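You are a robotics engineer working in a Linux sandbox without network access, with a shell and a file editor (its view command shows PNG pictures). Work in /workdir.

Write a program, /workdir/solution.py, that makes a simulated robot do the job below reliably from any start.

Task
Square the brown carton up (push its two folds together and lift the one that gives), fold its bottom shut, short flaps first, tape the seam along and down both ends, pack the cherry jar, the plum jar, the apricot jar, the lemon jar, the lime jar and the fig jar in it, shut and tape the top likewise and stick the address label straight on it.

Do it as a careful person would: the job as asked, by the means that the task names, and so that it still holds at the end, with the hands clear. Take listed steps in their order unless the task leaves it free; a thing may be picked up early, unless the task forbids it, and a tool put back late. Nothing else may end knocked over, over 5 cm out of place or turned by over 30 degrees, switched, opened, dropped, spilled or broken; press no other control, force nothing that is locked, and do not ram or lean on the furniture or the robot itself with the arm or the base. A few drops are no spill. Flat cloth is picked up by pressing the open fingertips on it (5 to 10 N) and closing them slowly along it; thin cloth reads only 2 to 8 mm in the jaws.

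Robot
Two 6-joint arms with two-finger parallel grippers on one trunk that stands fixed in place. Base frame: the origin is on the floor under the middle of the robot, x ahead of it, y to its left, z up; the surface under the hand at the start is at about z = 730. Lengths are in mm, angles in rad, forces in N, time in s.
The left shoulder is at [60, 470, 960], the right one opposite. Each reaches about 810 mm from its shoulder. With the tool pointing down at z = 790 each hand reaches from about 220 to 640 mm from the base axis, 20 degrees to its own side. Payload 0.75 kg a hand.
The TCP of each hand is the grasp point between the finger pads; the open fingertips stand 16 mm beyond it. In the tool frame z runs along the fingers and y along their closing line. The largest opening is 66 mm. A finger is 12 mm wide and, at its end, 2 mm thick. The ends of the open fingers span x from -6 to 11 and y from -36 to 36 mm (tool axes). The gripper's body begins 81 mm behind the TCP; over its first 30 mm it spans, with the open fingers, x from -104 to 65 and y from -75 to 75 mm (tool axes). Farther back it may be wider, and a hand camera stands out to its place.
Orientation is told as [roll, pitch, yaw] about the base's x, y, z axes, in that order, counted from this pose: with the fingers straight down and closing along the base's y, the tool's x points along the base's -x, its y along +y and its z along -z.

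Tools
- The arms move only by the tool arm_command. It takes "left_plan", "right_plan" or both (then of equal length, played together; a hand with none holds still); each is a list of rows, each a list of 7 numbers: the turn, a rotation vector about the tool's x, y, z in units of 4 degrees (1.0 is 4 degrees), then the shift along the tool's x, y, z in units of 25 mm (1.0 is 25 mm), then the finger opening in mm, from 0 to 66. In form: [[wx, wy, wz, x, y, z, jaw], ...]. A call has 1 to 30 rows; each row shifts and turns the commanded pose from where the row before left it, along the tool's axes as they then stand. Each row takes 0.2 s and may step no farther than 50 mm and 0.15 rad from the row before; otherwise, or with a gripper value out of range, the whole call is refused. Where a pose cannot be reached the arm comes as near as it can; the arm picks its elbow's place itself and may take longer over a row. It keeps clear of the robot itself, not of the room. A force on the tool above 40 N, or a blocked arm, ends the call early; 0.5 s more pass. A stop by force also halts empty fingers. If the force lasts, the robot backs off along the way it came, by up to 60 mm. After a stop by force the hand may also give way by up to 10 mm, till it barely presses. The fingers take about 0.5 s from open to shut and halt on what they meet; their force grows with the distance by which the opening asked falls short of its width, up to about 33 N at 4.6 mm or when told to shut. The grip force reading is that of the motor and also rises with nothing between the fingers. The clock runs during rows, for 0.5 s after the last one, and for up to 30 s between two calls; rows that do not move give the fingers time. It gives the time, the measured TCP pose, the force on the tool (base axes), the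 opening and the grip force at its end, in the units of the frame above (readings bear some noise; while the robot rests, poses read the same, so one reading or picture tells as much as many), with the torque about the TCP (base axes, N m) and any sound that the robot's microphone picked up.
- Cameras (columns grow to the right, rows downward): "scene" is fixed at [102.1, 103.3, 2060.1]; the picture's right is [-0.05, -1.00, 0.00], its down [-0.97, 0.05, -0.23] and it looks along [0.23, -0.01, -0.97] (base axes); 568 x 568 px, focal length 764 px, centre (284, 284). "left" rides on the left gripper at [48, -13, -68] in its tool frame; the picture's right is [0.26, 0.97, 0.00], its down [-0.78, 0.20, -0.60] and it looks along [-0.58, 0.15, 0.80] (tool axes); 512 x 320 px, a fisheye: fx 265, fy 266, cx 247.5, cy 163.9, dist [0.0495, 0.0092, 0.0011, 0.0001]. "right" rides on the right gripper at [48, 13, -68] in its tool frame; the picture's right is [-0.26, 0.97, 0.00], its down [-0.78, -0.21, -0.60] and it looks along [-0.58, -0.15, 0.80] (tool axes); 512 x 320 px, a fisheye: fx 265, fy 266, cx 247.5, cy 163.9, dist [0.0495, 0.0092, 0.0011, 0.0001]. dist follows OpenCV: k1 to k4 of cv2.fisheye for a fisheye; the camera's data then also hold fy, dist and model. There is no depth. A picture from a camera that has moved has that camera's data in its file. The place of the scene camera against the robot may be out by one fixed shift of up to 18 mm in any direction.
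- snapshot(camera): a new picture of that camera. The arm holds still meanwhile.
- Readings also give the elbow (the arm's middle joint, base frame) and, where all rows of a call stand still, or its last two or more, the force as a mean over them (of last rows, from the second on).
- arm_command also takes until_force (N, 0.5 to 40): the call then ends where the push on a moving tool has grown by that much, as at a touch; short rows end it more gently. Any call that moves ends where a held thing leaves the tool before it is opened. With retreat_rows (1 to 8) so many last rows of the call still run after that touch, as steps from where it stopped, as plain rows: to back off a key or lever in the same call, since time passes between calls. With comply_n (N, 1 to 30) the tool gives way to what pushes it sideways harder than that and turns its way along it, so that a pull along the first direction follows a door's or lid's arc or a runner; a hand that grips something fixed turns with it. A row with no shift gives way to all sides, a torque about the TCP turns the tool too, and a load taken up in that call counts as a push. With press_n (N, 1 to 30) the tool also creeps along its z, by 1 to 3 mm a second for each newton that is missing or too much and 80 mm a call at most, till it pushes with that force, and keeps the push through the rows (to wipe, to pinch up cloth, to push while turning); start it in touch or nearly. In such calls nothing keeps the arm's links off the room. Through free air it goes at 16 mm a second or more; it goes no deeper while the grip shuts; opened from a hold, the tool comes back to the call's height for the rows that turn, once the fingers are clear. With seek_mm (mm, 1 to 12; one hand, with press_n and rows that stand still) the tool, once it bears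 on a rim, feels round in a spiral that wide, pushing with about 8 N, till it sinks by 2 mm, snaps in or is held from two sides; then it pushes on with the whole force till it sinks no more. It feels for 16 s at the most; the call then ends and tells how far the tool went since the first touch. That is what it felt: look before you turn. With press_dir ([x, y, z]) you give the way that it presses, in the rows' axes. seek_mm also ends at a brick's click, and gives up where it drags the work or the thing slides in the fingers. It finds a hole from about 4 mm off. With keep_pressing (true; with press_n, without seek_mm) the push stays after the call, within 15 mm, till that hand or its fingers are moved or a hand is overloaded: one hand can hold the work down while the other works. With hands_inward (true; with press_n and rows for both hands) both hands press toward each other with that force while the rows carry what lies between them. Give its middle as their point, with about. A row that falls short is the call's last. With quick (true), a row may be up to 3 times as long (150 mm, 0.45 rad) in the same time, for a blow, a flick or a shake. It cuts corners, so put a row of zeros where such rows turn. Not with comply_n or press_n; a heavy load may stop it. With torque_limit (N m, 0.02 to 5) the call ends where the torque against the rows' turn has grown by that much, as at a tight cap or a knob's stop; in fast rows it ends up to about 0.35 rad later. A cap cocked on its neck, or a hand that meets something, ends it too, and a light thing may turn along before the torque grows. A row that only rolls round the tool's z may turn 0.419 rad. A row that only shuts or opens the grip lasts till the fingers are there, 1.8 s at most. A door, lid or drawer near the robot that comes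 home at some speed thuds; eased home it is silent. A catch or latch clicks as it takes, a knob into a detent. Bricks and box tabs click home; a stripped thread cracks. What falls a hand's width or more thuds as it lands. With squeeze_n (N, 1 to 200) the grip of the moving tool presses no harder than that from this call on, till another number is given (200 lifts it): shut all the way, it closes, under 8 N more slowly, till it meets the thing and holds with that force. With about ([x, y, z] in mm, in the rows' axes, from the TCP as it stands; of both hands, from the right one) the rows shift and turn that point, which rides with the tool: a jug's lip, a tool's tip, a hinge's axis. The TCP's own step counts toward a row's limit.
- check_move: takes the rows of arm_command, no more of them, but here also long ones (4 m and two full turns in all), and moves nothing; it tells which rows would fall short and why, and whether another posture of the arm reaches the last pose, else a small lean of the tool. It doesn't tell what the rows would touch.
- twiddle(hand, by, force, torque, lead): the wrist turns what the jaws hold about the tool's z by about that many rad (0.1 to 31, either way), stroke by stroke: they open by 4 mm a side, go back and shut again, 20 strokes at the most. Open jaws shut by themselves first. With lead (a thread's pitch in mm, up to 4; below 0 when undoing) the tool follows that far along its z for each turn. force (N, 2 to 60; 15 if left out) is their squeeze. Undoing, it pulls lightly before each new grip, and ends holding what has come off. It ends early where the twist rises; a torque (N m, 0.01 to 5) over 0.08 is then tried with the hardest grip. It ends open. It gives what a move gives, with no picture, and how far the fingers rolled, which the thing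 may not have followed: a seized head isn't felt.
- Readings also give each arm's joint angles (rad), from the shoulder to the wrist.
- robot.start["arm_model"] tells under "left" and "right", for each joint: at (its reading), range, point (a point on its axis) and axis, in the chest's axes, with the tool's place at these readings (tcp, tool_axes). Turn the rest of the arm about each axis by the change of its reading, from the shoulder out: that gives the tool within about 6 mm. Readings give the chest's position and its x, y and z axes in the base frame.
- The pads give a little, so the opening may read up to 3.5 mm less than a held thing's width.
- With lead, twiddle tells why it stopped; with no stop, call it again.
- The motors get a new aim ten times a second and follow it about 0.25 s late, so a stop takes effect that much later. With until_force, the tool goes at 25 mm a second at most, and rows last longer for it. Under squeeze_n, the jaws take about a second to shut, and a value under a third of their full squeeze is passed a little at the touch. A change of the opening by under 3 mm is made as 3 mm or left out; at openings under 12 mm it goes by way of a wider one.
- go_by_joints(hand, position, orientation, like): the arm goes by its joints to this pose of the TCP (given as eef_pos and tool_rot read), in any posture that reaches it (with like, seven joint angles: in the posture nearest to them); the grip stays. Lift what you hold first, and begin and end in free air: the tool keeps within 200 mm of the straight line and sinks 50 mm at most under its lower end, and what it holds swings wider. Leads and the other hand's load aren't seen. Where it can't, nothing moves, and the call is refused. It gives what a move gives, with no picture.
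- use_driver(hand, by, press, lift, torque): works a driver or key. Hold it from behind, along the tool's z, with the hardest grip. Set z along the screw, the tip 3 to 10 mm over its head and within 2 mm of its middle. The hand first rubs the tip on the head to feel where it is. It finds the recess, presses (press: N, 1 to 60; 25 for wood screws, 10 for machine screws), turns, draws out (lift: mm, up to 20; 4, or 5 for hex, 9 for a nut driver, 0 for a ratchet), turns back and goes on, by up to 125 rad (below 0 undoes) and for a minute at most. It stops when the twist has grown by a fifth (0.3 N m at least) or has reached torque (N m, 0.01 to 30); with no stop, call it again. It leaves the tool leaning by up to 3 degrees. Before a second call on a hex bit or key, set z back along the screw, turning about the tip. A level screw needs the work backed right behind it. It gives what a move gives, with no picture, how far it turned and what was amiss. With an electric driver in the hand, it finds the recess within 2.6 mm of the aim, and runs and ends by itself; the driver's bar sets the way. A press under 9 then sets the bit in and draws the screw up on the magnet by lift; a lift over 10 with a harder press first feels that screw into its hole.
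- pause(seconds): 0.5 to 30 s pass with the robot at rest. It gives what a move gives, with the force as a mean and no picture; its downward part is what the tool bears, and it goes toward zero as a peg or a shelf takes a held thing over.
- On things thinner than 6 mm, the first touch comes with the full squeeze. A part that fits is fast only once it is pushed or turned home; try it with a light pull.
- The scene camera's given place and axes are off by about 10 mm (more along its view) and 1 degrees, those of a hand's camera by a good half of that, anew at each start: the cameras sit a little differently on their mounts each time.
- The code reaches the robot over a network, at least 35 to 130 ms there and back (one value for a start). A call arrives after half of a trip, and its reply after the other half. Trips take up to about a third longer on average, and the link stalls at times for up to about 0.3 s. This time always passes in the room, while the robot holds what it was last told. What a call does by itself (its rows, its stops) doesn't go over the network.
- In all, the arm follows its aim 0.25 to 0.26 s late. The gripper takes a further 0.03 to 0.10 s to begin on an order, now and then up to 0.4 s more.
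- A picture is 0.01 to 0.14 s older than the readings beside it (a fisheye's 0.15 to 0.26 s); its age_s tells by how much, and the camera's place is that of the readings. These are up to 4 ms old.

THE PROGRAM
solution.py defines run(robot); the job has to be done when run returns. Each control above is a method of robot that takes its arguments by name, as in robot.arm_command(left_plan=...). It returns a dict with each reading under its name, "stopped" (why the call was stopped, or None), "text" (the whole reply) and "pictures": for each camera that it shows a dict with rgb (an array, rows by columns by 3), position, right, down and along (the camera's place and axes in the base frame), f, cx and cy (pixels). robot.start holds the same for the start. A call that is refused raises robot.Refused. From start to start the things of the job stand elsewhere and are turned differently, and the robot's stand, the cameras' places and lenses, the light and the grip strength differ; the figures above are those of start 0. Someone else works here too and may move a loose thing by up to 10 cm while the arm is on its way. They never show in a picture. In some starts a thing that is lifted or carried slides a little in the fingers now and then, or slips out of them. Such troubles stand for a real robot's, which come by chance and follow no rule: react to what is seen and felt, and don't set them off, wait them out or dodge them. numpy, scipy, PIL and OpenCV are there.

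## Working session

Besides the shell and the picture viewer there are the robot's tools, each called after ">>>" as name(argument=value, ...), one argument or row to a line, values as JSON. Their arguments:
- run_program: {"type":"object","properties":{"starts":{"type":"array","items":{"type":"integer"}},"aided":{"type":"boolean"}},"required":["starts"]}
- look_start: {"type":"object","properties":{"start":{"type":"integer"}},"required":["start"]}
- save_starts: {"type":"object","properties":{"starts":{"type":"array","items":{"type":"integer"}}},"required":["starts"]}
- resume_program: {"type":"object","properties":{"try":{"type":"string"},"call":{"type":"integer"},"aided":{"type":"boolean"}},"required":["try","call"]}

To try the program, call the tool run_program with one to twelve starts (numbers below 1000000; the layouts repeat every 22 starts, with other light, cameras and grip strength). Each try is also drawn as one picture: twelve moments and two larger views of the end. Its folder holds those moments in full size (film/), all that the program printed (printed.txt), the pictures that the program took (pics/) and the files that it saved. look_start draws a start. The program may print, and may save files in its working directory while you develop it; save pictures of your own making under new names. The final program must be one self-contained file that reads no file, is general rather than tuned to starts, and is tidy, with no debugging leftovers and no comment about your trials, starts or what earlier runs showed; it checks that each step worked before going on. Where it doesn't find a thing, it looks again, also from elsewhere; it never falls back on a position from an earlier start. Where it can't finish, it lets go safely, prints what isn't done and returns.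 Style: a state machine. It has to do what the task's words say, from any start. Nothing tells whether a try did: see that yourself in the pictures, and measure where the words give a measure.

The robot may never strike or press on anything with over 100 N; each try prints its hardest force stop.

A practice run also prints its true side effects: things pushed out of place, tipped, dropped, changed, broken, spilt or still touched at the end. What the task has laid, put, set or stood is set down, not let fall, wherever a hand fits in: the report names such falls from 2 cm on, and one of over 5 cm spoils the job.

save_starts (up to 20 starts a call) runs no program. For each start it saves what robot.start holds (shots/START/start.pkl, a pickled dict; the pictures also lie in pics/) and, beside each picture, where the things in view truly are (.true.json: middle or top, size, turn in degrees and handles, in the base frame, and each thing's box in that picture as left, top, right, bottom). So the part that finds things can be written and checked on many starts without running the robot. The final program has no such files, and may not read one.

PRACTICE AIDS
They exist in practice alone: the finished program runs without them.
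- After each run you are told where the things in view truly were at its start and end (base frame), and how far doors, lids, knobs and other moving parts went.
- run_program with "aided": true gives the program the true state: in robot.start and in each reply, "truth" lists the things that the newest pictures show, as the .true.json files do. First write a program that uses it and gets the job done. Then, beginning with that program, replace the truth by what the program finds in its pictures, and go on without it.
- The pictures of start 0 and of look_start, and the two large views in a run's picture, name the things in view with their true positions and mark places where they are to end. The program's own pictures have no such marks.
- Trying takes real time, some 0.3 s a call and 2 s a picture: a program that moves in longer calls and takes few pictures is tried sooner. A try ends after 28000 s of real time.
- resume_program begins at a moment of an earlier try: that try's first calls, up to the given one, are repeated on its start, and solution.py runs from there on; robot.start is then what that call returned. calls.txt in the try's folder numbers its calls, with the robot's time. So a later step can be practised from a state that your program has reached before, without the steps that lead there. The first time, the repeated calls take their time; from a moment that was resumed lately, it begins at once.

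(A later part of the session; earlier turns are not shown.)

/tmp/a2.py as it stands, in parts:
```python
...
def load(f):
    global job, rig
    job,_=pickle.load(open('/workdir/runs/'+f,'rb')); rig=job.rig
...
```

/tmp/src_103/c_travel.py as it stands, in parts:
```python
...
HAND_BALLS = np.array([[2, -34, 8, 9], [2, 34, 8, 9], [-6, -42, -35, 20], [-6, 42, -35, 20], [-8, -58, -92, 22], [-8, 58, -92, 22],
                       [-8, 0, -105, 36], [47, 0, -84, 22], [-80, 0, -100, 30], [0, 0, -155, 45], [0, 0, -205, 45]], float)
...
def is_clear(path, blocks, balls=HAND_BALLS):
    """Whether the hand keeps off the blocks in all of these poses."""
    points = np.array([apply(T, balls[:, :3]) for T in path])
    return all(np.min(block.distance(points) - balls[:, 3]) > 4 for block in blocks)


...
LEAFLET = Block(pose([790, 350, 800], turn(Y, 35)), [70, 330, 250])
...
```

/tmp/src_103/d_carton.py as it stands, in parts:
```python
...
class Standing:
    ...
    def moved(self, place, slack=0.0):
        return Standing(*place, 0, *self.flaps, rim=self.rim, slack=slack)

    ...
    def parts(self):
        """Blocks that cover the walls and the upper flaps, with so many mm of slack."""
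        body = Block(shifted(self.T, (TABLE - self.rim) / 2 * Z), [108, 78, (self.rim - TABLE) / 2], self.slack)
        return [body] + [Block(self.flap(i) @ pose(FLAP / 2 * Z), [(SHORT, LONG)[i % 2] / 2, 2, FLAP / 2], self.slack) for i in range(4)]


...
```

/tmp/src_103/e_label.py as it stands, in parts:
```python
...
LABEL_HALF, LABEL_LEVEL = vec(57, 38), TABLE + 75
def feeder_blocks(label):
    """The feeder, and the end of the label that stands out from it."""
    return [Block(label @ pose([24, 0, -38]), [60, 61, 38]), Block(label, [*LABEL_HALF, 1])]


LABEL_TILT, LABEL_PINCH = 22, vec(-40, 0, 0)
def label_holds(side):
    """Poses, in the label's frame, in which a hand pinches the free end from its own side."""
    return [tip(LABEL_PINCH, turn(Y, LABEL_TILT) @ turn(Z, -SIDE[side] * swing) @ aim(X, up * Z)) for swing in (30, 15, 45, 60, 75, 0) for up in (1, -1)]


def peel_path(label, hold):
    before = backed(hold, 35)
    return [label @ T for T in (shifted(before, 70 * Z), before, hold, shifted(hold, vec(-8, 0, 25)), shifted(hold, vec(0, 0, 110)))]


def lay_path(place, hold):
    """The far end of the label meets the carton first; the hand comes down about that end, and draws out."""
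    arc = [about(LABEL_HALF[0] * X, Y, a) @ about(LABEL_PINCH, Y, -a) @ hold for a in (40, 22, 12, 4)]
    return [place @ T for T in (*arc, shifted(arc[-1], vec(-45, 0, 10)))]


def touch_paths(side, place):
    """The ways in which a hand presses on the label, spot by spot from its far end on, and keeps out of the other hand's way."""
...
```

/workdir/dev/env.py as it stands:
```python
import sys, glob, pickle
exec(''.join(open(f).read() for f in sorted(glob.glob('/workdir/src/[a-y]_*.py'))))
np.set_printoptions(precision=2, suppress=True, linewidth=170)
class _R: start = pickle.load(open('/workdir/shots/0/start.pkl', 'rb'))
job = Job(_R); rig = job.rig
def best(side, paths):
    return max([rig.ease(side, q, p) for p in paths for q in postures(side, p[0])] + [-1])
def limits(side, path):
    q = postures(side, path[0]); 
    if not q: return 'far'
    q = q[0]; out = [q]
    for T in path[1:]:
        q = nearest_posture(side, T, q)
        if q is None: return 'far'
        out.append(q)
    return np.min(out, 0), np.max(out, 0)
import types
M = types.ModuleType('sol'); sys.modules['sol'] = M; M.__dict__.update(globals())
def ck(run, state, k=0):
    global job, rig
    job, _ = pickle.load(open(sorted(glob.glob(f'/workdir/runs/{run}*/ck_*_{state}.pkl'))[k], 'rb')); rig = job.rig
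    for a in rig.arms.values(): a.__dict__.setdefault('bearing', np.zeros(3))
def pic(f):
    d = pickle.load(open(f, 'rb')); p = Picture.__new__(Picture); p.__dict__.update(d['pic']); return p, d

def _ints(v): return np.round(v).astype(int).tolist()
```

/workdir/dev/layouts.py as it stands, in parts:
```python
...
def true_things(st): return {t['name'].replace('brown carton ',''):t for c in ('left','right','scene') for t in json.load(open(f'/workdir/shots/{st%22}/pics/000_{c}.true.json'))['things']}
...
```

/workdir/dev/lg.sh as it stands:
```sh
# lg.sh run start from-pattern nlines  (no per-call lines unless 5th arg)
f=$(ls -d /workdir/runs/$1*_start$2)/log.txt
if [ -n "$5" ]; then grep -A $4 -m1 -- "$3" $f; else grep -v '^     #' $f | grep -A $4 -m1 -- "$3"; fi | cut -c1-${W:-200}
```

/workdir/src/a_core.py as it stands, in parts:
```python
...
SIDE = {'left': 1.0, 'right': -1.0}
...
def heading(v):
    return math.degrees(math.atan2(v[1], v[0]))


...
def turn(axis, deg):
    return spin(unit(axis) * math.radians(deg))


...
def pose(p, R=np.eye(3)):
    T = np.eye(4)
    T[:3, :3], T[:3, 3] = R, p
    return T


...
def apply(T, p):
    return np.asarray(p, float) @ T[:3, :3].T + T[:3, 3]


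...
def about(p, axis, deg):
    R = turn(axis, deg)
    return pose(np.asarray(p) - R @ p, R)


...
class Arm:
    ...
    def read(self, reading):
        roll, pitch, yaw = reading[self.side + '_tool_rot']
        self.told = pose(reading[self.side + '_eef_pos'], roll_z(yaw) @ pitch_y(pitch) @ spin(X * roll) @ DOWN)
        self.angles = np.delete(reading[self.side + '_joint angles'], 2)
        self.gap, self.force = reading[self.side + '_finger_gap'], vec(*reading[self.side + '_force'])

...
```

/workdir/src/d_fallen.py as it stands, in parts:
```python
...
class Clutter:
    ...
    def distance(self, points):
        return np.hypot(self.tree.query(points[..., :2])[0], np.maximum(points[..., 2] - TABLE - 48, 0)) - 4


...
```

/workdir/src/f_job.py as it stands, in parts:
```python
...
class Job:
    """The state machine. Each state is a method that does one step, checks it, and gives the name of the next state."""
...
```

```bash
cd /workdir; W=200 sh dev/lg.sh 104 135 'flip' 12; echo ------; W=200 sh dev/lg.sh 104 131 'fetch_label' 40 all
```

```text
flip @520
TROUBLE flip the left hand has no way to work at [247. 139. 933.] [2269, 908, 846]
  [821] at S[336,42,37,0,90,90,90,90] t[-0.0,0.0,917.02]
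recover @521
  [830] look 524-530 [0.96] S[339,43,37,-1,56,90,85,90] err[2.1,-0.2,-0.1,-0.8,-34.1,-0.2,0.0,0.0]
flip @530
TROUBLE flip the left hand has no way to work at [248. 138. 933.] [2269, 908, 846]
  [830] at S[337,43,37,0,90,90,85,90] t[0.0,0.0,916.8]
recover @531
  [840] look 534-540 [0.96] S[339,43,38,-1,56,90,85,90] err[2.1,-0.2,0.4,-1.3,-34.1,-0.2,0.0,0.0]
flip @540
TROUBLE flip the left hand has no way to work at [247. 137. 933.] [2269, 908, 846]
  [840] at S[337,43,37,0,90,90,85,90] t[0.0,0.0,916.8]
------
fetch_label @995
     #997 l n10 lag[-247,188,44] 9d dq[-3.3,-59.2,67.8,0.1,-0.0,-0.6] F[-10,7,-4] g65.8
     #997 r n10 lag[-231,-300,77] 24d dq[-12.1,-62.8,65.8,0.1,17.1,0.2] F[-8,-8,-3] g66.0
  [1557] label 2 err[-0.3,1.7,0.0][0.0,0.0,1.0]
     #1001 r n10 lag[228,304,-65] 27d dq[12.5,60.4,-64.9,0.1,-18.9,0.3] F[3,3,2] g66.0
     #1002 l n16 lag[-80,0,148] 97d dq[18.8,-15.1,-34.1,-96.2,27.9,15.9] F[1,-1,2] g23.9
     #1003 l n1 lag[2,-1,7] 1d dq[0.1,-0.7,0.1,0.7,-0.3,-0.5] F[-8,1,3] g23.9
     #1004 l n4 lag[5,-1,81] 2d dq[-0.2,-9.3,1.6,-3.0,-0.4,7.2] F[-8,1,4] g23.9
     #1005 l n1 lag[7,-2,15] 2d dq[-0.2,-0.3,-1.8,0.1,0.8,0.6] F[-8,2,4] g23.9
     #1006 l n1 lag[10,2,10] 2d dq[-0.5,-0.0,-1.8,0.1,-0.1,-0.2] F[-8,2,4] g23.9
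     #1007 l n1 lag[3,-7,10] 1d dq[0.5,-0.0,-2.0,-0.6,0.3,1.4] F[7,-2,-3] g23.9
     #1008 l n6 lag[2,33,34] 3d dq[-3.6,-5.9,6.1,-0.4,3.3,-2.9] F[-7,3,4] g23.9
     #1009 l n3 lag[4,-4,6] 1d dq[0.2,0.1,-1.6,-0.7,-0.4,1.2] F[-8,7,7] g0.0
  [1571] pinched 0.0 L e[2,0,5] 1d F[-8,7,7] g0 S[361,43,36,0,90,90,90,90] t[-0.0,0.0,842.9]
     #1010 l n5 lag[14,-7,-4] 2d dq[0.1,3.9,-6.8,-0.2,0.2,1.1] F[8,-3,-6] g0.0
  [1572] peeling L e[0,1,-9] 1d F[8,-3,-6] g0 S[361,43,36,0,90,90,90,90] t[-0.0,0.0,842.9]
     #1011 l n11 lag[-1,-1,-51] 3d dq[0.1,6.1,-0.3,5.5,1.5,-10.3] F[0,0,-3] g0.0
  [1575] peeled L e[1,0,-7] 1d F[0,0,-3] g0 S[361,43,36,0,90,90,90,90] t[-0.0,0.0,842.9]
lay_label @1011
     #1012 l n30 lag[180,25,21] 178d dq[-30.4,24.5,-15.9,107.7,6.6,71.6] F[6,-6,-1] g0.0
     #1013 l n28 lag[80,64,60] 144d dq[-23.7,-10.1,-27.0,105.1,-3.8,23.5] F[0,-2,3] g0.0
     #1014 l n1 lag[-1,-5,7] 2d dq[0.3,-0.4,-0.6,-0.1,0.2,1.0] F[0,-1,2] g0.0
     #1015 l n1 lag[7,0,7] 2d dq[-0.5,-0.1,-0.7,-0.1,0.9,-1.1] F[2,-4,-4] g0.0
     #1016 l n1 lag[0,-3,20] 2d dq[-0.0,-2.3,0.0,-0.3,-0.4,0.1] F[0,0,-4] g0.0
  note: ['stopped in row 10 (left hand): the force on the tool passed its limit at 40 N (the readings are from after the stop); the commanded pose is now the me']
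     #1018 l n10 lag[8,11,33] 2d dq[-2.1,-7.2,3.1,0.4,-5.5,-3.4] F[-3,2,5] g0.0
TROUBLE lay_label a move was cut short: stopped in row 10 (left hand): the force on the tool passed its limit at 40 N (the readings are from after the stop); the comman [2422, 398, 411, 436]
  [1593] at L e[0,0,1] 0d F[-3,2,5] g0 S[358,31,39,0,90,90,90,90] t[-0.0,0.0,843.12]
recover @1019
     #1021 l n2 lag[0,0,0] 0d dq[-0.0,0.0,0.0,-0.0,-0.0,-0.2] F[0,0,1] g14.0
     #1022 r n2 lag[0,4,3] 2d dq[0.5,-0.8,0.2,0.5,-1.3,0.6] F[4,4,3] g66.0
     #1023 l n12 lag[71,-29,-104] 1d dq[-9.2,20.0,-8.5,-13.6,-1.4,14.8] F[0,0,-4] g14.0
smooth_label @1023
     #1024 l n23 lag[-148,-18,104] 161d dq[44.1,-36.6,73.3,-130.3,-30.8,-15.0] F[-10,8,-2] g40.0
     #1025 l n1 lag[3,3,-1] 0d dq[-0.4,0.1,-0.1,-0.1,0.2,-0.3] F[5,-4,-1] g40.0
     #1026 l n1 lag[-2,-4,17] 2d dq[0.6,-1.7,-0.4,-0.6,0.2,1.0] F[10,-10,1] g40.0
     #1027 l n1 lag[5,4,15] 2d dq[-0.4,-2.2,1.0,-0.6,-0.7,-0.4] F[-7,6,-1] g40.0
     #1028 l n4 lag[0,-1,41] 1d dq[0.3,-0.8,-6.9,-0.5,6.8,3.5] F[0,0,1] g40.0
     #1029 l n4 lag[0,-1,11] 1d dq[0.1,-0.6,-1.2,-0.5,1.4,0.8] F[-7,8,11] g40.0
  [1610] pressed L e[-2,0,1] 1d F[-7,8,11] g40 S[359,30,38,0,90,90,90,90] t[-0.0,0.0,843.12]
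     #1030 l n3 lag[13,15,-28] 2d dq[-1.7,2.6,-0.0,-1.3,-0.4,-2.0] F[10,-8,-1] g40.0
```

```bash
cd /workdir; cat > /tmp/l1.py <<'EOF'
exec(open('dev/env.py').read()); Job.lay=None
import sys
for run in sys.argv[1:]:
    try: ck(run,'lay_label',0)
    except Exception as e: print(run, 'none'); continue
    side, hold = job.label_hand
    k = [i for i,h in enumerate(label_holds(side)) if np.allclose(h, hold)][0]
    path = lay_path(job.label_place, hold)
    body = job.carton.parts[0]
    pts = np.array([apply(T, HAND_BALLS[:, :3]) for T in path])
    d = (body.distance(pts) - HAND_BALLS[:,3])
    print(run, side, 'swing', (30,15,45,60,75,0)[k//2], 'up', (1,-1)[k%2], 'ease', round(rig.best(side, path),2), 'clear', np.round(d.min(0)), np.round(job.label[:2,3]), round(heading(job.label[:3,0])))
EOF
timeout 500 python3 /tmp/l1.py $(ls -d runs/10[1-4]_start* | xargs -n1 basename)
```

```text
101_start66 none
101_start69 right swing 30 up 1 ease 0.35 clear [-30.  33. -33.  42.  16.  75.  21.  38.  59.  57. 106.] [ 628. -121.] 18
101_start70 right swing 30 up 1 ease 0.35 clear [-30.  33. -33.  42.  16.  75.  21.  38.  59.  57. 106.] [655. -95.] -5
101_start73 none
101_start75 right swing 30 up 1 ease 0.35 clear [-30.  33. -33.  42.  16.  75.  21.  38.  59.  57. 106.] [ 550. -196.] 12
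101_start77 right swing 30 up 1 ease 0.35 clear [-30.  33. -33.  42.  16.  75.  21.  38.  59.  57. 106.] [ 627. -191.] 3
101_start79 right swing 45 up 1 ease 0.35 clear [-30.  33. -24.  39.  19.  74.  25.  33.  66.  58. 106.] [ 639. -123.] -17
101_start80 right swing 15 up 1 ease 0.35 clear [-30.  33. -28.  45.  25.  78.  28.  36.  48.  65. 112.] [646. -76.] 9
101_start82 right swing 30 up 1 ease 0.35 clear [-30.  33. -33.  42.  16.  75.  21.  38.  59.  57. 106.] [ 582. -156.] 2
101_start84 none
101_start86 right swing 30 up 1 ease 0.35 clear [-30.  33. -33.  42.  16.  75.  21.  38.  59.  57. 106.] [608. -99.] 1
101_start87 none
102_start120 none
102_start121 none
102_start122 none
102_start123 none
103_start124 none
103_start125 none
103_start126 right swing 30 up 1 ease 0.35 clear [-30.  33. -33.  42.  16.  75.  21.  38.  59.  57. 106.] [ 581. -155.] 3
103_start127 right swing 45 up 1 ease 0.35 clear [-30.  33. -24.  39.  19.  74.  25.  33.  66.  58. 106.] [572. -35.] -1
103_start128 none
103_start129 right swing 30 up 1 ease 0.35 clear [-30.  33. -33.  42.  16.  75.  21.  38.  59.  57. 106.] [ 611. -106.] 0
103_start130 none
103_start66 none
103_start73 none
103_start82 right swing 30 up 1 ease 0.35 clear [-30.  33. -33.  42.  16.  75.  21.  38.  59.  57. 106.] [ 584. -155.] 2
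103_start84 right swing 30 up 1 ease 0.35 clear [-30.  33. -33.  42.  16.  75.  21.  38.  59.  57. 106.] [ 610. -117.] -1
103_start87 none
104_start131 left swing 60 up -1 ease 0.13 clear [ 32. -31.  34. -44.  57. -27.  -8.  23.  -1.  10.  54.] [638.  76.] -18
104_start132 none
104_start133 right swing 30 up 1 ease 0.35 clear [-30.  33. -33.  42.  16.  75.  21.  38.  59.  57. 106.] [ 552. -129.] 6
104_start134 right swing 30 up 1 ease 0.35 clear [-30.  33. -33.  42.  16.  75.  21.  38.  59.  57. 106.] [ 611. -110.] 0
104_start135 none
104_start136 right swing 30 up 1 ease 0.35 clear [-30.  33. -33.  42.  16.  75.  21.  38.  59.  57. 106.] [652. -92.] -5
104_start137 right swing 45 up 1 ease 0.35 clear [-30.  33. -24.  39.  19.  74.  25.  33.  66.  58. 106.] [ 620. -118.] -20
104_start138 right swing 30 up 1 ease 0.35 clear [-30.  33. -33.  42.  16.  75.  21.  38.  59.  57. 106.] [ 615. -112.] 0
104_start139 right swing 30 up 1 ease 0.35 clear [-30.  33. -33.  42.  16.  75.  21.  38.  59.  57. 106.] [ 629. -180.] 8
104_start140 right swing 30 up 1 ease 0.35 clear [-30.  33. -33.  42.  16.  75.  21.  38.  59.  57. 106.] [ 598. -121.] 1
104_start141 right swing 30 up 1 ease 0.35 clear [-30.  33. -33.  42.  16.  75.  21.  38.  59.  57. 106.] [ 551. -198.] 11
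104_start142 right swing 30 up 1 ease 0.35 clear [-30.  33. -33.  42.  16.  75.  21.  38.  59.  57. 106.] [ 613. -112.] 0
```

```bash
cd /workdir; ls shots/21 shots/21/pics; python3 -c "
import json
d=json.load(open('shots/21/pics/000_scene.true.json'))
print(json.dumps(d)[:3000])
"; ls runs/104_start131; cat dev/dryall.sh; sed -n 1,80p dev/dry.py
```

```text
shots/21:
pics
start.pkl

shots/21/pics:
000_left.json
000_left.png
000_left.true.json
000_right.json
000_right.png
000_right.true.json
000_scene.json
000_scene.png
000_scene.true.json
{"time_s": 0.0, "things": [{"name": "cherry jar", "centre": [667.0, 264.0, 753.0], "size": [48.0, 48.0, 46.0], "yaw": 72.0, "tilt": 0, "foot_top_z": [730.0, 776.0], "box": [202, 243, 226, 271]}, {"name": "brown carton inside", "top": [401.0, 392.0, 808.0], "size": [198.0, 138.0], "yaw": -74.0}, {"name": "plum jar", "centre": [319.0, -48.0, 753.0], "size": [48.0, 48.0, 46.0], "yaw": -109.0, "tilt": 0, "foot_top_z": [730.0, 776.0], "box": [416, 283, 444, 310]}, {"name": "apricot jar", "centre": [450.0, 70.0, 753.0], "size": [48.0, 48.0, 46.0], "yaw": -41.0, "tilt": 0, "foot_top_z": [730.0, 776.0], "box": [334, 268, 359, 295]}, {"name": "lemon jar", "centre": [429.0, -90.0, 753.0], "size": [48.0, 48.0, 46.0], "yaw": -21.0, "tilt": 0, "foot_top_z": [730.0, 776.0], "box": [396, 233, 422, 261]}, {"name": "lime jar", "centre": [531.0, 67.0, 753.0], "size": [48.0, 48.0, 46.0], "yaw": -178.0, "tilt": 0, "foot_top_z": [730.0, 776.0], "box": [313, 239, 336, 266]}, {"name": "fig jar", "centre": [526.0, -95.0, 753.0], "size": [48.0, 48.0, 46.0], "yaw": 76.0, "tilt": 0, "foot_top_z": [730.0, 776.0], "box": [370, 200, 394, 228]}, {"name": "address label", "centre": [639.0, 68.0, 805.0], "size": [76.0, 114.0, 0.0], "yaw": -109.0, "tilt": 0, "foot_top_z":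 [804.0, 806.0], "box": [269, 179, 319, 234]}, {"name": "growing cup", "centre": [345.0, -185.0, 752.0], "size": [51.0, 51.0, 44.0], "yaw": -90.0, "tilt": 0, "foot_top_z": [730.0, 774.0], "box": [457, 238, 483, 262]}, {"name": "brown carton left bottom flap", "centre": [354.0, 410.0, 738.0], "handles": [[332.0, 379.0, 739.0]], "moves": "turns", "axis": [0.27, -0.96, 0.03], "pivot": [391.0, 421.0, 738.0], "now": 0.0, "shut_open": [90.0, 0.0], "box": [205, 382, 272, 461]}, {"name": "brown carton front bottom flap", "centre": [359.0, 380.0, 732.0], "handles": [[321.0, 405.0, 732.0]], "moves": "turns", "axis": [-0.27, 0.96, 0.0], "pivot": [395.0, 391.0, 732.0], "now": 0.0, "shut_open": [90.0, 0.0], "box": [235, 380, 273, 463]}, {"name": "growing cup", "centre": [435.0, -185.0, 752.0], "size": [51.0, 51.0, 44.0], "yaw": -90.0, "tilt": 0, "foot_top_z": [730.0, 774.0], "box": [429, 207, 450, 233]}, {"name": "brown carton back bottom flap", "centre": [399.0, 236.0, 741.0], "handles": [[379.0, 195.0, 741.0]], "moves": "turns", "axis": [0.27, -0.96, 0.0], "pivot": [436.0, 246.0, 741.0], "now": 0.0, "shut_open": [90.0, 0.0], "box": [260, 300, 343, 383]}, {"name": "brown carton left wall", "centre": [441.0, 435.0, 738.0], "moves": "turns", "axis": [-0.96, -0.27, 0.0], "pivot": [461.0, 362.0, 739.0], "now": 2.0, "shut_open": [90.0, 0.0], "box": [164, 346, 250, 438]}, {"name": "brown carton right bottom flap", "centre": [411.0, 208.0, 734.0], "handles": [[376.0, 223.0, 734.0]], "moves": "turns", "axis": [-0.27, 0.96, -0.03], "pivot": [448.0, 218.0, 734.0], "now": -0.0, "shut_open": [90.0, 0.0]}, {"name": "brown carton back wall", "centre": [489.0, 261.0, 741.0], "moves": "turns", "axis": [-0.96, -0.27, 0.0], "pivot": [517.0, 1
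calls.txt
ck_031_make_room.pkl
ck_049_make_room.pkl
ck_072_make_room.pkl
ck_089_make_room.pkl
ck_089_slide.pkl
ck_1011_lay_label.pkl
ck_1019_recover.pkl
ck_1023_smooth_label.pkl
ck_103_make_room.pkl
ck_1040_check_label.pkl
ck_1049_recover.pkl
ck_1052_smooth_label.pkl
ck_1069_check_label.pkl
ck_1076_recover.pkl
ck_1079_smooth_label.pkl
ck_1096_check_label.pkl
ck_1103_recover.pkl
ck_1106_smooth_label.pkl
ck_1123_check_label.pkl
ck_1130_recover.pkl
ck_130_make_room.pkl
ck_151_make_room.pkl
ck_151_slide.pkl
ck_164_make_room.pkl
ck_164_slide.pkl
ck_178_make_room.pkl
ck_178_square.pkl
ck_211_stand.pkl
ck_227_crease.pkl
ck_242_crease.pkl
ck_256_fold_short.pkl
ck_271_fold_long.pkl
ck_295_fold_last.pkl
ck_309_press_long.pkl
ck_323_fetch_gun.pkl
ck_343_aim_gun.pkl
ck_350_hold_shut.pkl
ck_358_tape.pkl
ck_406_return_gun.pkl
ck_413_check_tape.pkl
ck_420_flip.pkl
ck_454_draw_near.pkl
ck_469_spread.pkl
ck_485_spread.pkl
ck_498_pack.pkl
ck_522_pack.pkl
ck_548_lay.pkl
ck_548_pack.pkl
ck_579_pack.pkl
ck_603_pack.pkl
ck_630_pack.pkl
ck_637_recover.pkl
ck_649_pack.pkl
ck_667_recover.pkl
ck_671_return_jar.pkl
ck_678_recover.pkl
ck_682_return_jar.pkl
ck_699_pack.pkl
ck_731_draw_near.pkl
ck_746_pack.pkl
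ck_771_pack.pkl
ck_795_pack.pkl
ck_821_fold_short.pkl
ck_835_raise_long.pkl
ck_850_fold_over.pkl
ck_884_press_long.pkl
ck_899_fetch_gun.pkl
ck_921_aim_gun.pkl
ck_928_hold_shut.pkl
ck_936_tape.pkl
ck_981_return_gun.pkl
ck_988_check_tape.pkl
ck_995_fetch_label.pkl
film
film.png
log.txt
p_003_scene.pkl
p_006_left.pkl
p_007_right.pkl
p_010_left.pkl
p_011_right.pkl
p_014_left.pkl
p_015_right.pkl
p_018_left.pkl
p_019_right.pkl
p_022_left.pkl
p_023_right.pkl
p_027_left.pkl
p_028_right.pkl
p_030_scene.pkl
p_031_scene.pkl
p_036_right.pkl
p_049_scene.pkl
p_056_right.pkl
p_072_scene.pkl
p_079_left.pkl
p_089_scene.pkl
p_1000_right.pkl
p_100_left.pkl
p_1017_scene.pkl
p_1019_scene.pkl
p_101_right.pkl
p_103_scene.pkl
p_1043_left.pkl
p_1044_right.pkl
p_1048_scene.pkl
p_1049_scene.pkl
p_106_left.pkl
p_1072_left.pkl
p_1073_right.pkl
p_1075_scene.pkl
p_1076_scene.pkl
p_107_right.pkl
p_1099_left.pkl
p_1100_right.pkl
p_1102_scene.pkl
p_1103_scene.pkl
p_1126_left.pkl
p_1127_right.pkl
p_1129_scene.pkl
p_1130_scene.pkl
p_115_left.pkl
p_130_scene.pkl
p_137_left.pkl
p_151_scene.pkl
p_161_left.pkl
p_162_right.pkl
p_164_scene.pkl
p_175_left.pkl
p_176_right.pkl
p_178_scene.pkl
p_208_left.pkl
p_209_right.pkl
p_211_scene.pkl
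p_224_left.pkl
p_225_right.pkl
p_227_scene.pkl
p_239_left.pkl
p_240_right.pkl
p_242_scene.pkl
p_253_left.pkl
p_254_right.pkl
p_256_scene.pkl
p_268_left.pkl
p_269_right.pkl
p_271_scene.pkl
p_292_left.pkl
p_293_right.pkl
p_295_scene.pkl
p_306_left.pkl
p_307_right.pkl
p_309_scene.pkl
p_320_left.pkl
p_321_right.pkl
p_323_scene.pkl
p_324_scene.pkl
p_331_left.pkl
p_343_left.pkl
p_350_left.pkl
p_358_scene.pkl
p_362_left.pkl
p_375_left.pkl
p_394_left.pkl
p_417_left.pkl
p_418_right.pkl
p_420_scene.pkl
p_451_left.pkl
p_452_right.pkl
p_454_scene.pkl
p_466_left.pkl
p_467_right.pkl
p_469_scene.pkl
p_482_left.pkl
p_483_right.pkl
p_485_scene.pkl
p_495_left.pkl
p_496_right.pkl
p_498_scene.pkl
p_504_left.pkl
p_519_left.pkl
p_520_right.pkl
p_522_scene.pkl
p_528_left.pkl
p_545_left.pkl
p_546_right.pkl
p_548_scene.pkl
p_551_left.pkl
p_552_right.pkl
p_559_left.pkl
p_576_left.pkl
p_577_right.pkl
p_579_scene.pkl
p_584_left.pkl
p_600_left.pkl
p_601_right.pkl
p_603_scene.pkl
p_610_right.pkl
p_627_left.pkl
p_628_right.pkl
p_630_scene.pkl
p_635_right.pkl
p_637_scene.pkl
p_644_left.pkl
p_645_right.pkl
p_649_scene.pkl
p_655_right.pkl
p_667_scene.pkl
p_678_scene.pkl
p_694_left.pkl
p_695_right.pkl
p_699_scene.pkl
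p_702_left.pkl
p_703_right.pkl
p_711_right.pkl
p_728_left.pkl
p_729_right.pkl
p_731_scene.pkl
p_743_left.pkl
p_744_right.pkl
p_746_scene.pkl
p_753_right.pkl
p_768_left.pkl
p_769_right.pkl
p_771_scene.pkl
p_778_right.pkl
p_792_left.pkl
p_793_right.pkl
p_795_scene.pkl
p_802_right.pkl
p_818_left.pkl
p_819_right.pkl
p_821_scene.pkl
p_832_left.pkl
p_833_right.pkl
p_835_scene.pkl
p_847_left.pkl
p_848_right.pkl
p_850_scene.pkl
p_881_left.pkl
p_882_right.pkl
p_884_scene.pkl
p_896_left.pkl
p_897_right.pkl
p_899_scene.pkl
p_900_scene.pkl
p_906_left.pkl
p_921_left.pkl
p_928_left.pkl
p_936_scene.pkl
p_940_left.pkl
p_953_left.pkl
p_970_left.pkl
p_992_left.pkl
p_993_right.pkl
p_995_scene.pkl
p_996_scene.pkl
p_999_left.pkl
pics
printed.txt
solution.py
cd /workdir; cp solution.py /tmp/dry_solution.py
(for s in 0 1 2 3 4 5 6 7 8 9 10; do timeout 200 python3 dev/dry.py $s 2>&1 | tail -3; done > /tmp/d1.txt) &
(for s in 11 12 13 14 15 16 17 18 19 20 21; do timeout 200 python3 dev/dry.py $s 2>&1 | tail -3; done > /tmp/d2.txt) &
wait; cat /tmp/d1.txt /tmp/d2.txt
"""dry run of solution.py on a kinematic stand-in"""
import sys, pickle, time
sys.path.insert(0, '/workdir/dev')
exec(compile(open('/tmp/dry_solution.py').read(), 'solution.py', 'exec'))
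from layouts import flat, true_things
DRY = True; st = int(sys.argv[1]) if len(sys.argv) > 1 else 0
c, yaw, a, b = flat(st); DRY_FLAT = (*(c + 75 * b), yaw, 2)
PLAY[:] = 0; SAG[:] = 0; STIFFNESS[:] = 1e9
class Fake:
    class Refused(Exception): pass
    def __init__(s):
        s.start = pickle.load(open(f'/workdir/shots/{st}/start.pkl', 'rb')); s.start.pop('truth', None); s.t = 0; s.q = {k: np.delete(s.start[k + '_joint angles'], 2) for k in SIDE}; s.jaw = {k: 66 for k in SIDE}; s.worst = {}
    def reply(s):
        r = dict(s.start, text='', stopped=None, time=s.t)
        for k in SIDE:
            T = forward(k, s.q[k]); R = T[:3, :3] @ DOWN
            r.update({k + '_eef_pos': T[:3, 3], k + '_joint angles': np.insert(s.q[k], 2, 0), k + '_finger_gap': s.jaw[k], k + '_tool_rot': [math.atan2(R[2, 1], R[2, 2]), -math.asin(np.clip(R[2, 0], -1, 1)), math.atan2(R[1, 0], R[0, 0])]})
        return r
    def arm_command(s, **p):
        plans = {k: p[k + '_plan'] for k in SIDE if k + '_plan' in p}; n = len(next(iter(plans.values()))); s.t += 0.2 * n + 0.7
        for i in range(n):
            for k, rows in plans.items():
                r = rows[i]; q = nearest_posture(k, forward(k, s.q[k]) @ pose(np.array(r[3:6]) * 25, spin(np.radians(r[:3]) * 4)), s.q[k]); s.q[k] = q; s.jaw[k] = r[6]
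                w = s.worst.setdefault(G.state, {}); w[k] = min(w.get(k, 9), margin(k, q)); pts, rad = arm_balls(k, q)
                w['room'] = min(w.get('room', 999), min((bl.distance(pts[2:]) - rad[2:] + (50 if j == 0 else 0)).min() for j, bl in enumerate((TABLE_TOP, STAND, LEAFLET, WALL))))
            (p1, r1), (p2, r2) = [arm_balls(k, s.q[k]) for k in SIDE]; w['arms'] = min(w.get('arms', 999), (np.linalg.norm(p1[:, None] - p2, axis=-1) - r1[:, None] - r2).min()); w['t'] = s.t
        return s.reply()
    def go_by_joints(s, hand, like, **k): s.q[hand] = np.delete(like, 2); s.t += 2; return s.reply()
    def pause(s, seconds): s.t += seconds; return s.reply()
    def snapshot(s, camera): return s.reply()
def calibrate(rig, pictures): return {k: vec(*true_things(st)[k + ' jar']['centre'][:2], LID_LEVEL) for k in JARS if k + ' jar' in true_things(st)}
_init = Job.__init__
def _i(self, robot):
    global G, JOB; _init(self, robot); G = self.rig; JOB = self
Job.__init__ = _i
exec(open('/workdir/dev/dry_stubs.py').read())
LOG = []; import faulthandler; faulthandler.dump_traceback_later(190, exit=True)
_log = lambda *a: (LOG.append(str(a[0]).split()[0]), a[0] == 'TROUBLE' and print(*a))
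R = Fake(); t0 = time.time(); run(R)
if 'v' in sys.argv:
    for k, w in R.worst.items(): print(f'{k:12s}', ' '.join(f'{a}={b:.2f}' if a in SIDE else f'{a}={b:.0f}' for a, b in w.items()))
print(f"start {st}: {G.state} t={R.t:.0f} jar moves {getattr(R, 'moves', 0)} slides {LOG.count('slide')} cpu {time.time() - t0:.0f}", {k: (round(w['room']), round(w['arms'])) for k, w in R.worst.items() if w['room'] < -5 or w['arms'] < -10})
```

```bash
cd /workdir; cat dev/layouts.py | head -30; cat > /tmp/l2.py <<'EOF'
exec(open('dev/env.py').read()); Job.lay=None
sys.path.insert(0,'dev')
from layouts import true_things
ck('104_start131','lay_label',0)
for a in rig.arms.values(): a.offset = a.offset*0
for st in range(22):
    t = true_things(st).get('address label')
    if not t: print(st,'no label'); continue
    label = pose([*t['centre'][:2], LABEL_LEVEL], turn(Z, (t['yaw']+90+90)%180-90))
    out=[]
    for side in SIDE:
        for k, hold in enumerate(label_holds(side)):
            blocks = [job.carton.parts[0], feeder_blocks(label)[0], LEAFLET]
            peel = peel_path(label, hold)
            if not is_clear(peel, blocks, HAND_BALLS[2:]): continue
            e = rig.best(side, peel)
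            if e < 0.05: continue
            r=[]
            for v in (-34, 34):
                path = lay_path(job.carton.T @ pose([0, v, 1]), hold)
                pts = np.array([apply(T, HAND_BALLS[4:, :3]) for T in path])
                r.append(f"{rig.best(side, path):.2f}/{(blocks[0].distance(pts) - HAND_BALLS[4:,3]).min():.0f}")
            out.append(f"{side[0]}{(30,15,45,60,75,0)[k//2]}{'+-'[k%2]} {e:.2f} {' '.join(r)}")
    if st in (3,14,21) or not any(o[0]=='r' and ' 0.35 0.35' in o for o in out): print(st, np.round(label[:2,3]), round(heading(label[:3,0])), ' | '.join(out))
    else: print(st, np.round(label[:2,3]), round(heading(label[:3,0])), 'ok', sum(o[0]=='r' for o in out))
EOF
timeout 500 python3 /tmp/l2.py
```

```text
import json,glob,numpy as np,math
from PIL import Image,ImageDraw
def true_things(st): return {t['name'].replace('brown carton ',''):t for c in ('left','right','scene') for t in json.load(open(f'/workdir/shots/{st%22}/pics/000_{c}.true.json'))['things']}
def flat(st):
    t=true_things(st)['inside']; yaw=t['yaw']+90; a=np.array([math.cos(math.radians(yaw)),math.sin(math.radians(yaw))]); b=np.array([-a[1],a[0]])
    return np.array(t['top'][:2])+50*a-75*b,yaw,a,b
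if __name__=='__main__':
    W=Image.new('RGB',(6*300,4*230),'white'); s=0.3
    for st in range(22):
        im=Image.new('RGB',(296,226),(235,235,235)); d=ImageDraw.Draw(im); P=lambda p:((680-p[1])*s,(800-p[0])*s)
        c,yaw,a,b=flat(st); T=true_things(st)
        d.polygon([P(c+i*131*a+j*180*b) for i,j in((1,1),(1,-1),(-1,-1),(-1,1))],fill=(190,140,90))
        for k,t in T.items():
            if 'jar' in k: x,y=P(t['centre']); d.ellipse([x-24*s,y-24*s,x+24*s,y+24*s],fill='red'); d.text((x-4,y-5),k[:2],fill='black')
            if 'label' in k: x,y=P(t['centre']); d.rectangle([x-60*s,y-75*s,x+60*s,y+45*s],outline='black')
            if 'gun' in k: x,y=P(t['centre']); d.ellipse([x-60*s,y-60*s,x+60*s,y+60*s],outline='blue')
        for x in(200,400,600): d.line([P((x,680)),P((x,-300))],fill=(150,150,255))
        for y in(-200,0,200,400): d.line([P((800,y)),P((100,y))],fill=(150,150,255) if y else 'green')
        d.text((2,2),f'{st} c{c.round().astype(int).tolist()} yaw{yaw}',fill='black')
        W.paste(im,(300*(st%6),230*(st//6)))
    W.save('v/a.png')
0 [ 624. -114.] 14 ok 10
1 [ 583. -122.] 0 ok 11
2 [ 610. -110.] 0 ok 11
3 [ 626. -113.] 19 r30+ 0.35 0.35/16 0.31/4 | r30- 0.35 0.35/20 0.18/9 | r15+ 0.35 0.35/25 0.08/15 | r15- 0.35 0.35/27 0.00/19 | r45+ 0.29 0.35/19 0.35/-6 | r45- 0.29 0.35/16 0.35/-0 | r60+ 0.14 0.35/27 0.35/-27 | r60- 0.14 0.35/24 0.35/-15 | r0+ 0.35 0.28/29 -0.01/30 | r0- 0.35 0.19/30 -0.03/29
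4 [647. -99.] -6 r30+ 0.34 0.35/16 0.31/4 | r30- 0.34 0.35/20 0.18/9 | r15+ 0.30 0.35/25 0.08/15 | r15- 0.30 0.35/27 0.00/19 | r45+ 0.32 0.35/19 0.35/-6 | r45- 0.32 0.35/16 0.35/-0 | r60+ 0.24 0.35/27 0.35/-27 | r60- 0.24 0.35/24 0.35/-15 | r75+ 0.11 0.35/31 0.35/-28 | r75- 0.11 0.35/36 0.35/-32 | r0+ 0.20 0.28/29 -0.01/30
5 [ 622. -117.] -20 ok 9
6 [ 610. -110.] 0 ok 11
7 [ 629. -173.] 9 ok 12
8 [ 602. -122.] 2 ok 11
9 [ 549. -195.] 12 ok 12
10 [ 610. -110.] 0 ok 11
11 [ 625. -188.] 3 ok 12
12 [ 610. -110.] 0 ok 11
13 [ 634. -125.] -17 ok 10
14 [640. -84.] 9 r30+ 0.35 0.35/16 0.31/4 | r30- 0.35 0.35/20 0.18/9 | r15+ 0.35 0.35/25 0.08/15 | r15- 0.35 0.35/27 0.00/19 | r45+ 0.29 0.35/19 0.35/-6 | r45- 0.29 0.35/16 0.35/-0 | r60+ 0.17 0.35/27 0.35/-27 | r60- 0.17 0.35/24 0.35/-15 | r0+ 0.31 0.28/29 -0.01/30 | r0- 0.31 0.19/30 -0.03/29
15 [ 623. -150.] -15 ok 12
16 [ 580. -158.] 3 ok 12
17 [571. -32.] 0 ok 6
18 [ 610. -110.] 0 ok 11
19 [ 610. -110.] 0 ok 11
20 [ 610. -110.] 0 ok 11
21 [639.  68.] -19 l30- 0.32 -0.01/4 -0.12/16 | l15- 0.35 0.07/15 -0.08/25 | l45+ 0.22 -0.02/-0 -0.15/16 | l45- 0.22 -0.00/-6 -0.20/19 | l60+ 0.07 0.02/-15 -0.21/24 | l60- 0.07 0.08/-27 -0.23/27
```

```bash
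cd /workdir; cat > /tmp/l3.py <<'EOF'
exec(open('dev/env.py').read()); Job.lay=None
sys.path.insert(0,'dev')
from layouts import true_things
ck('104_start131','lay_label',0)
t = true_things(21).get('address label')
label = pose([*t['centre'][:2], LABEL_LEVEL], turn(Z, (t['yaw']+90+90)%180-90))
side='left'
for cp in [(361,43,36),(350,35,42),(372,48,32)]:
  job.carton = job.carton.moved(cp); print(cp)
  for u, v in [(0,-34),(20,-34),(35,-34),(35,0),(35,34)]:
    out=[]; place = job.carton.T @ pose([u, v, 1])
    for k, hold in enumerate(label_holds(side)):
        blocks = [job.carton.parts[0], feeder_blocks(label)[0], LEAFLET]
        peel = peel_path(label, hold)
        if not is_clear(peel, blocks, HAND_BALLS[2:]): continue
        e = rig.best(side, peel)
        if e < 0.05: continue
        path = lay_path(place, hold)
        pts = np.array([apply(T, HAND_BALLS[4:, :3]) for T in path])
        out.append(f"{side[0]}{(30,15,45,60,75,0)[k//2]}{'+-'[k%2]} {e:.2f} {rig.best(side, path):.2f}/{(blocks[0].distance(pts) - HAND_BALLS[4:,3]).min():.0f}")
    print((u,v), ' | '.join(out), 'touch', {s: round(best(s, touch_paths(s, place)),2) for s in SIDE})
hold = label_holds('left')[3]
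print(limits('left', lay_path(job.carton.moved((361,43,36)).T @ pose([0,-34,1]), hold)))
EOF
timeout 500 python3 /tmp/l3.py; grep -n "def margin" -A14 src/a_core.py; grep -l "label" runs/*_start{21,43,65,87}/log.txt | xargs grep -H "label \[" | cut -c1-160
```

```text
(361, 43, 36)
(0, -34) l30- 0.32 -0.01/4 | l15- 0.35 0.04/15 | l45+ 0.23 0.02/-0 | l45- 0.23 0.03/-6 | l60+ 0.07 0.09/-15 | l60- 0.07 0.14/-27 touch {'left': 0.35, 'right': np.float64(0.33)}
(20, -34) l30- 0.32 0.15/-7 | l15- 0.35 0.18/5 | l45+ 0.23 0.18/-14 | l45- 0.23 0.19/-25 | l60+ 0.07 0.22/-32 | l60- 0.07 0.22/-36 touch {'left': 0.35, 'right': np.float64(0.23)}
(35, -34) l30- 0.32 0.27/-21 | l15- 0.35 0.21/-9 | l45+ 0.23 0.30/-27 | l45- 0.23 0.31/-38 | l60+ 0.07 0.23/-44 | l60- 0.07 0.23/-36 touch {'left': 0.35, 'right': np.float64(0.14)}
(35, 0) l30- 0.32 0.08/-21 | l15- 0.35 0.12/-9 | l45+ 0.23 0.11/-27 | l45- 0.23 0.11/-18 | l60+ 0.07 0.17/-10 | l60- 0.07 0.20/-2 touch {'left': 0.35, 'right': np.float64(0.05)}
(35, 34) l30- 0.32 -0.07/-5 | l15- 0.35 -0.02/-9 | l45+ 0.23 -0.08/5 | l45- 0.23 -0.09/16 | l60+ 0.07 -0.02/24 | l60- 0.07 0.02/24 touch {'left': 0.35, 'right': -1}
(350, 35, 42)
(0, -34) l30+ 0.32 0.03/9 | l30- 0.32 -0.02/4 | l15- 0.35 -1.00/15 | l45+ 0.23 -0.01/-0 | l45- 0.23 -0.02/-6 | l60+ 0.07 0.03/-15 | l60- 0.07 0.07/-27 touch {'left': 0.35, 'right': np.float64(0.31)}
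(20, -34) l30+ 0.32 0.17/0 | l30- 0.32 0.12/-7 | l15- 0.35 -0.02/5 | l45+ 0.23 0.14/-14 | l45- 0.23 0.13/-25 | l60+ 0.07 0.18/-32 | l60- 0.07 0.18/-36 touch {'left': 0.35, 'right': np.float64(0.21)}
(35, -34) l30+ 0.32 0.28/-14 | l30- 0.32 0.23/-21 | l15- 0.35 0.05/-9 | l45+ 0.23 0.25/-27 | l45- 0.23 0.24/-38 | l60+ 0.07 0.21/-44 | l60- 0.07 0.21/-36 touch {'left': 0.35, 'right': np.float64(0.05)}
(35, 0) l30+ 0.32 0.06/-14 | l30- 0.32 0.01/-21 | l15- 0.35 0.09/-9 | l45+ 0.23 0.03/-27 | l45- 0.23 0.02/-18 | l60+ 0.07 0.07/-10 | l60- 0.07 0.10/-2 touch {'left': 0.35, 'right': np.float64(-0.01)}
(35, 34) l30+ 0.32 -0.04/-13 | l30- 0.32 -0.07/-5 | l15- 0.35 -0.02/-9 | l45+ 0.23 -0.09/5 | l45- 0.23 -0.14/16 | l60+ 0.07 -0.16/24 | l60- 0.07 -0.13/24 touch {'left': 0.35, 'right': -1}
(372, 48, 32)
(0, -34) l30- 0.32 0.05/4 | l45+ 0.23 0.09/-0 | l45- 0.23 0.10/-6 | l60+ 0.07 0.17/-15 | l60- 0.07 0.21/-27 touch {'left': 0.35, 'right': np.float64(0.33)}
(20, -34) l30- 0.32 0.21/-7 | l45+ 0.23 0.25/-14 | l45- 0.23 0.27/-25 | l60+ 0.07 0.23/-32 | l60- 0.07 0.23/-36 touch {'left': 0.35, 'right': np.float64(0.24)}
(35, -34) l30- 0.32 0.34/-21 | l45+ 0.23 0.35/-27 | l45- 0.23 0.35/-38 | l60+ 0.07 0.26/-44 | l60- 0.07 0.26/-36 touch {'left': 0.35, 'right': np.float64(0.14)}
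(35, 0) l30- 0.32 0.16/-21 | l45+ 0.23 0.21/-27 | l45- 0.23 0.22/-18 | l60+ 0.07 0.23/-10 | l60- 0.07 0.23/-2 touch {'left': 0.35, 'right': np.float64(0.0)}
(35, 34) l30- 0.32 -0.01/-5 | l45+ 0.23 0.03/5 | l45- 0.23 0.04/16 | l60+ 0.07 0.11/24 | l60- 0.07 0.17/24 touch {'left': 0.35, 'right': -1}
(array([ 1.35,  0.88,  0.82, -1.18,  1.54, -2.63]), array([ 1.46,  1.1 ,  1.09, -1.14,  1.65, -2.55]))
231:def margin(side, q):
232-    """Room (rad) to the joints' ends and, in like measure, before an elbow swings back to the trunk or out to the room's wall."""
233-    if q is None:
234-        return -1.0
235-    outward = -math.sin(q[0]) * math.sin(q[1] + ELBOW_BEND) * UPPER_ARM if side == 'left' and q[0] > 0 else 0
236-    return min(np.min(q - RANGE[:, 0]), np.min(RANGE[:, 1] - q), q[1] + 1.1, (60 - outward) / 100)
237-
238-
239-# ---------------------------------------------------------------- pictures
240-
241-def _mount(position, right, down):
242-    z = unit(cross(right, down))
243-    return pose(position, aim(z, down))
244-
245-grep: runs/*_start21/log.txt: No such file or directory
```

```bash
cd /workdir; cat > /tmp/l3.py <<'EOF'
exec(open('dev/env.py').read()); Job.lay=None
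sys.path.insert(0,'dev')
from layouts import true_things
ck('104_start131','lay_label',0)
t = true_things(21).get('address label')
label = pose([*t['centre'][:2], LABEL_LEVEL], turn(Z, (t['yaw']+90+90)%180-90))
side='left'
for cp in [(361,43,36),(350,35,42),(372,48,32)]:
  job.carton = job.carton.moved(cp); print(cp)
  for u, v, tl in [(0,-34,10),(15,-34,10),(0,-34,18),(15,-34,18),(15,-34,0)]:
    out=[]; place = job.carton.T @ pose([u, v, 1])
    for k, hold in enumerate(label_holds(side)):
        blocks = [job.carton.parts[0], feeder_blocks(label)[0], LEAFLET]
        peel = peel_path(label, hold)
        if not is_clear(peel, blocks, HAND_BALLS[2:]): continue
        e = rig.best(side, peel)
        if e < 0.05: continue
        path = lay_path(place, about(LABEL_PINCH, Y, tl) @ hold)
        pts = np.array([apply(T, HAND_BALLS[4:, :3]) for T in path])
        out.append(f"{side[0]}{(30,15,45,60,75,0)[k//2]}{'+-'[k%2]} {e:.2f} {rig.best(side, path):.2f}/{(blocks[0].distance(pts) - HAND_BALLS[4:,3]).min():.0f}")
    print((u,v,tl), ' | '.join(out), 'touch', {s: round(best(s, touch_paths(s, place)),2) for s in SIDE})
EOF
timeout 500 python3 /tmp/l3.py; for f in runs/*_start{21,43,65,87}/log.txt; do grep -H -E "label \[|^lay_label|TROUBLE (lay|fetch)_label" $f 2>/dev/null| cut -c1-160; done
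```

```text
(361, 43, 36)
(0, -34, 10) l30- 0.32 0.13/13 | l15- 0.35 0.21/27 | l45+ 0.23 0.11/6 | l45- 0.23 0.06/0 | l60+ 0.07 0.08/-9 | l60- 0.07 0.10/-21 touch {'left': 0.35, 'right': np.float64(0.33)}
(15, -34, 10) l30- 0.32 0.19/2 | l15- 0.35 0.26/15 | l45+ 0.23 0.19/-5 | l45- 0.23 0.16/-15 | l60+ 0.07 0.20/-23 | l60- 0.07 0.22/-35 touch {'left': 0.35, 'right': np.float64(0.26)}
(0, -34, 18) l30- 0.32 0.28/19 | l15- 0.35 0.30/34 | l45+ 0.23 0.24/10 | l45- 0.23 0.17/3 | l60+ 0.07 0.16/-8 | l60- 0.07 0.12/-17 touch {'left': 0.35, 'right': np.float64(0.33)}
(15, -34, 18) l30- 0.32 0.32/9 | l15- 0.35 0.33/22 | l45+ 0.23 0.30/1 | l45- 0.23 0.24/-10 | l60+ 0.07 0.24/-19 | l60- 0.07 0.23/-28 touch {'left': 0.35, 'right': np.float64(0.26)}
(15, -34, 0) l30- 0.32 0.11/-2 | l15- 0.35 0.15/10 | l45+ 0.23 0.14/-9 | l45- 0.23 0.15/-20 | l60+ 0.07 0.21/-29 | l60- 0.07 0.21/-36 touch {'left': 0.35, 'right': np.float64(0.26)}
(350, 35, 42)
(0, -34, 10) l30+ 0.32 0.18/19 | l30- 0.32 0.12/13 | l15- 0.35 0.02/27 | l45+ 0.23 0.09/6 | l45- 0.23 0.04/0 | l60+ 0.07 0.04/-9 | l60- 0.07 0.03/-21 touch {'left': 0.35, 'right': np.float64(0.31)}
(15, -34, 10) l30+ 0.32 0.24/10 | l30- 0.32 0.18/2 | l15- 0.35 0.09/15 | l45+ 0.23 0.16/-5 | l45- 0.23 0.11/-15 | l60+ 0.07 0.14/-23 | l60- 0.07 0.14/-35 touch {'left': 0.35, 'right': np.float64(0.23)}
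(0, -34, 18) l30+ 0.32 0.33/26 | l30- 0.32 0.27/19 | l15- 0.35 0.13/34 | l45+ 0.23 0.23/10 | l45- 0.23 0.15/3 | l60+ 0.07 0.12/-8 | l60- 0.07 0.06/-17 touch {'left': 0.35, 'right': np.float64(0.31)}
(15, -34, 18) l30+ 0.32 0.35/17 | l30- 0.32 0.31/9 | l15- 0.35 0.19/22 | l45+ 0.23 0.27/1 | l45- 0.23 0.20/-10 | l60+ 0.07 0.19/-19 | l60- 0.07 0.16/-28 touch {'left': 0.35, 'right': np.float64(0.23)}
(15, -34, 0) l30+ 0.32 0.13/5 | l30- 0.32 0.08/-2 | l15- 0.35 -0.05/10 | l45+ 0.23 0.10/-9 | l45- 0.23 0.09/-20 | l60+ 0.07 0.15/-29 | l60- 0.07 0.17/-36 touch {'left': 0.35, 'right': np.float64(0.23)}
(372, 48, 32)
(0, -34, 10) l30- 0.32 0.15/13 | l45+ 0.23 0.15/6 | l45- 0.23 0.12/0 | l60+ 0.07 0.16/-9 | l60- 0.07 0.19/-21 touch {'left': 0.35, 'right': np.float64(0.33)}
(15, -34, 10) l30- 0.32 0.24/2 | l45+ 0.23 0.25/-5 | l45- 0.23 0.23/-15 | l60+ 0.07 0.28/-23 | l60- 0.07 0.32/-35 touch {'left': 0.35, 'right': np.float64(0.26)}
(0, -34, 18) l30- 0.32 0.29/19 | l45+ 0.23 0.27/10 | l45- 0.23 0.21/3 | l60+ 0.07 0.21/-8 | l60- 0.07 0.20/-17 touch {'left': 0.35, 'right': np.float64(0.33)}
(15, -34, 18) l30- 0.32 0.35/9 | l45+ 0.23 0.35/1 | l45- 0.23 0.30/-10 | l60+ 0.07 0.32/-19 | l60- 0.07 0.32/-28 touch {'left': 0.35, 'right': np.float64(0.26)}
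(15, -34, 0) l30- 0.32 0.17/-2 | l45+ 0.23 0.21/-9 | l45- 0.23 0.23/-20 | l60+ 0.07 0.23/-29 | l60- 0.07 0.23/-36 touch {'left': 0.35, 'right': np.float64(0.26)}
```

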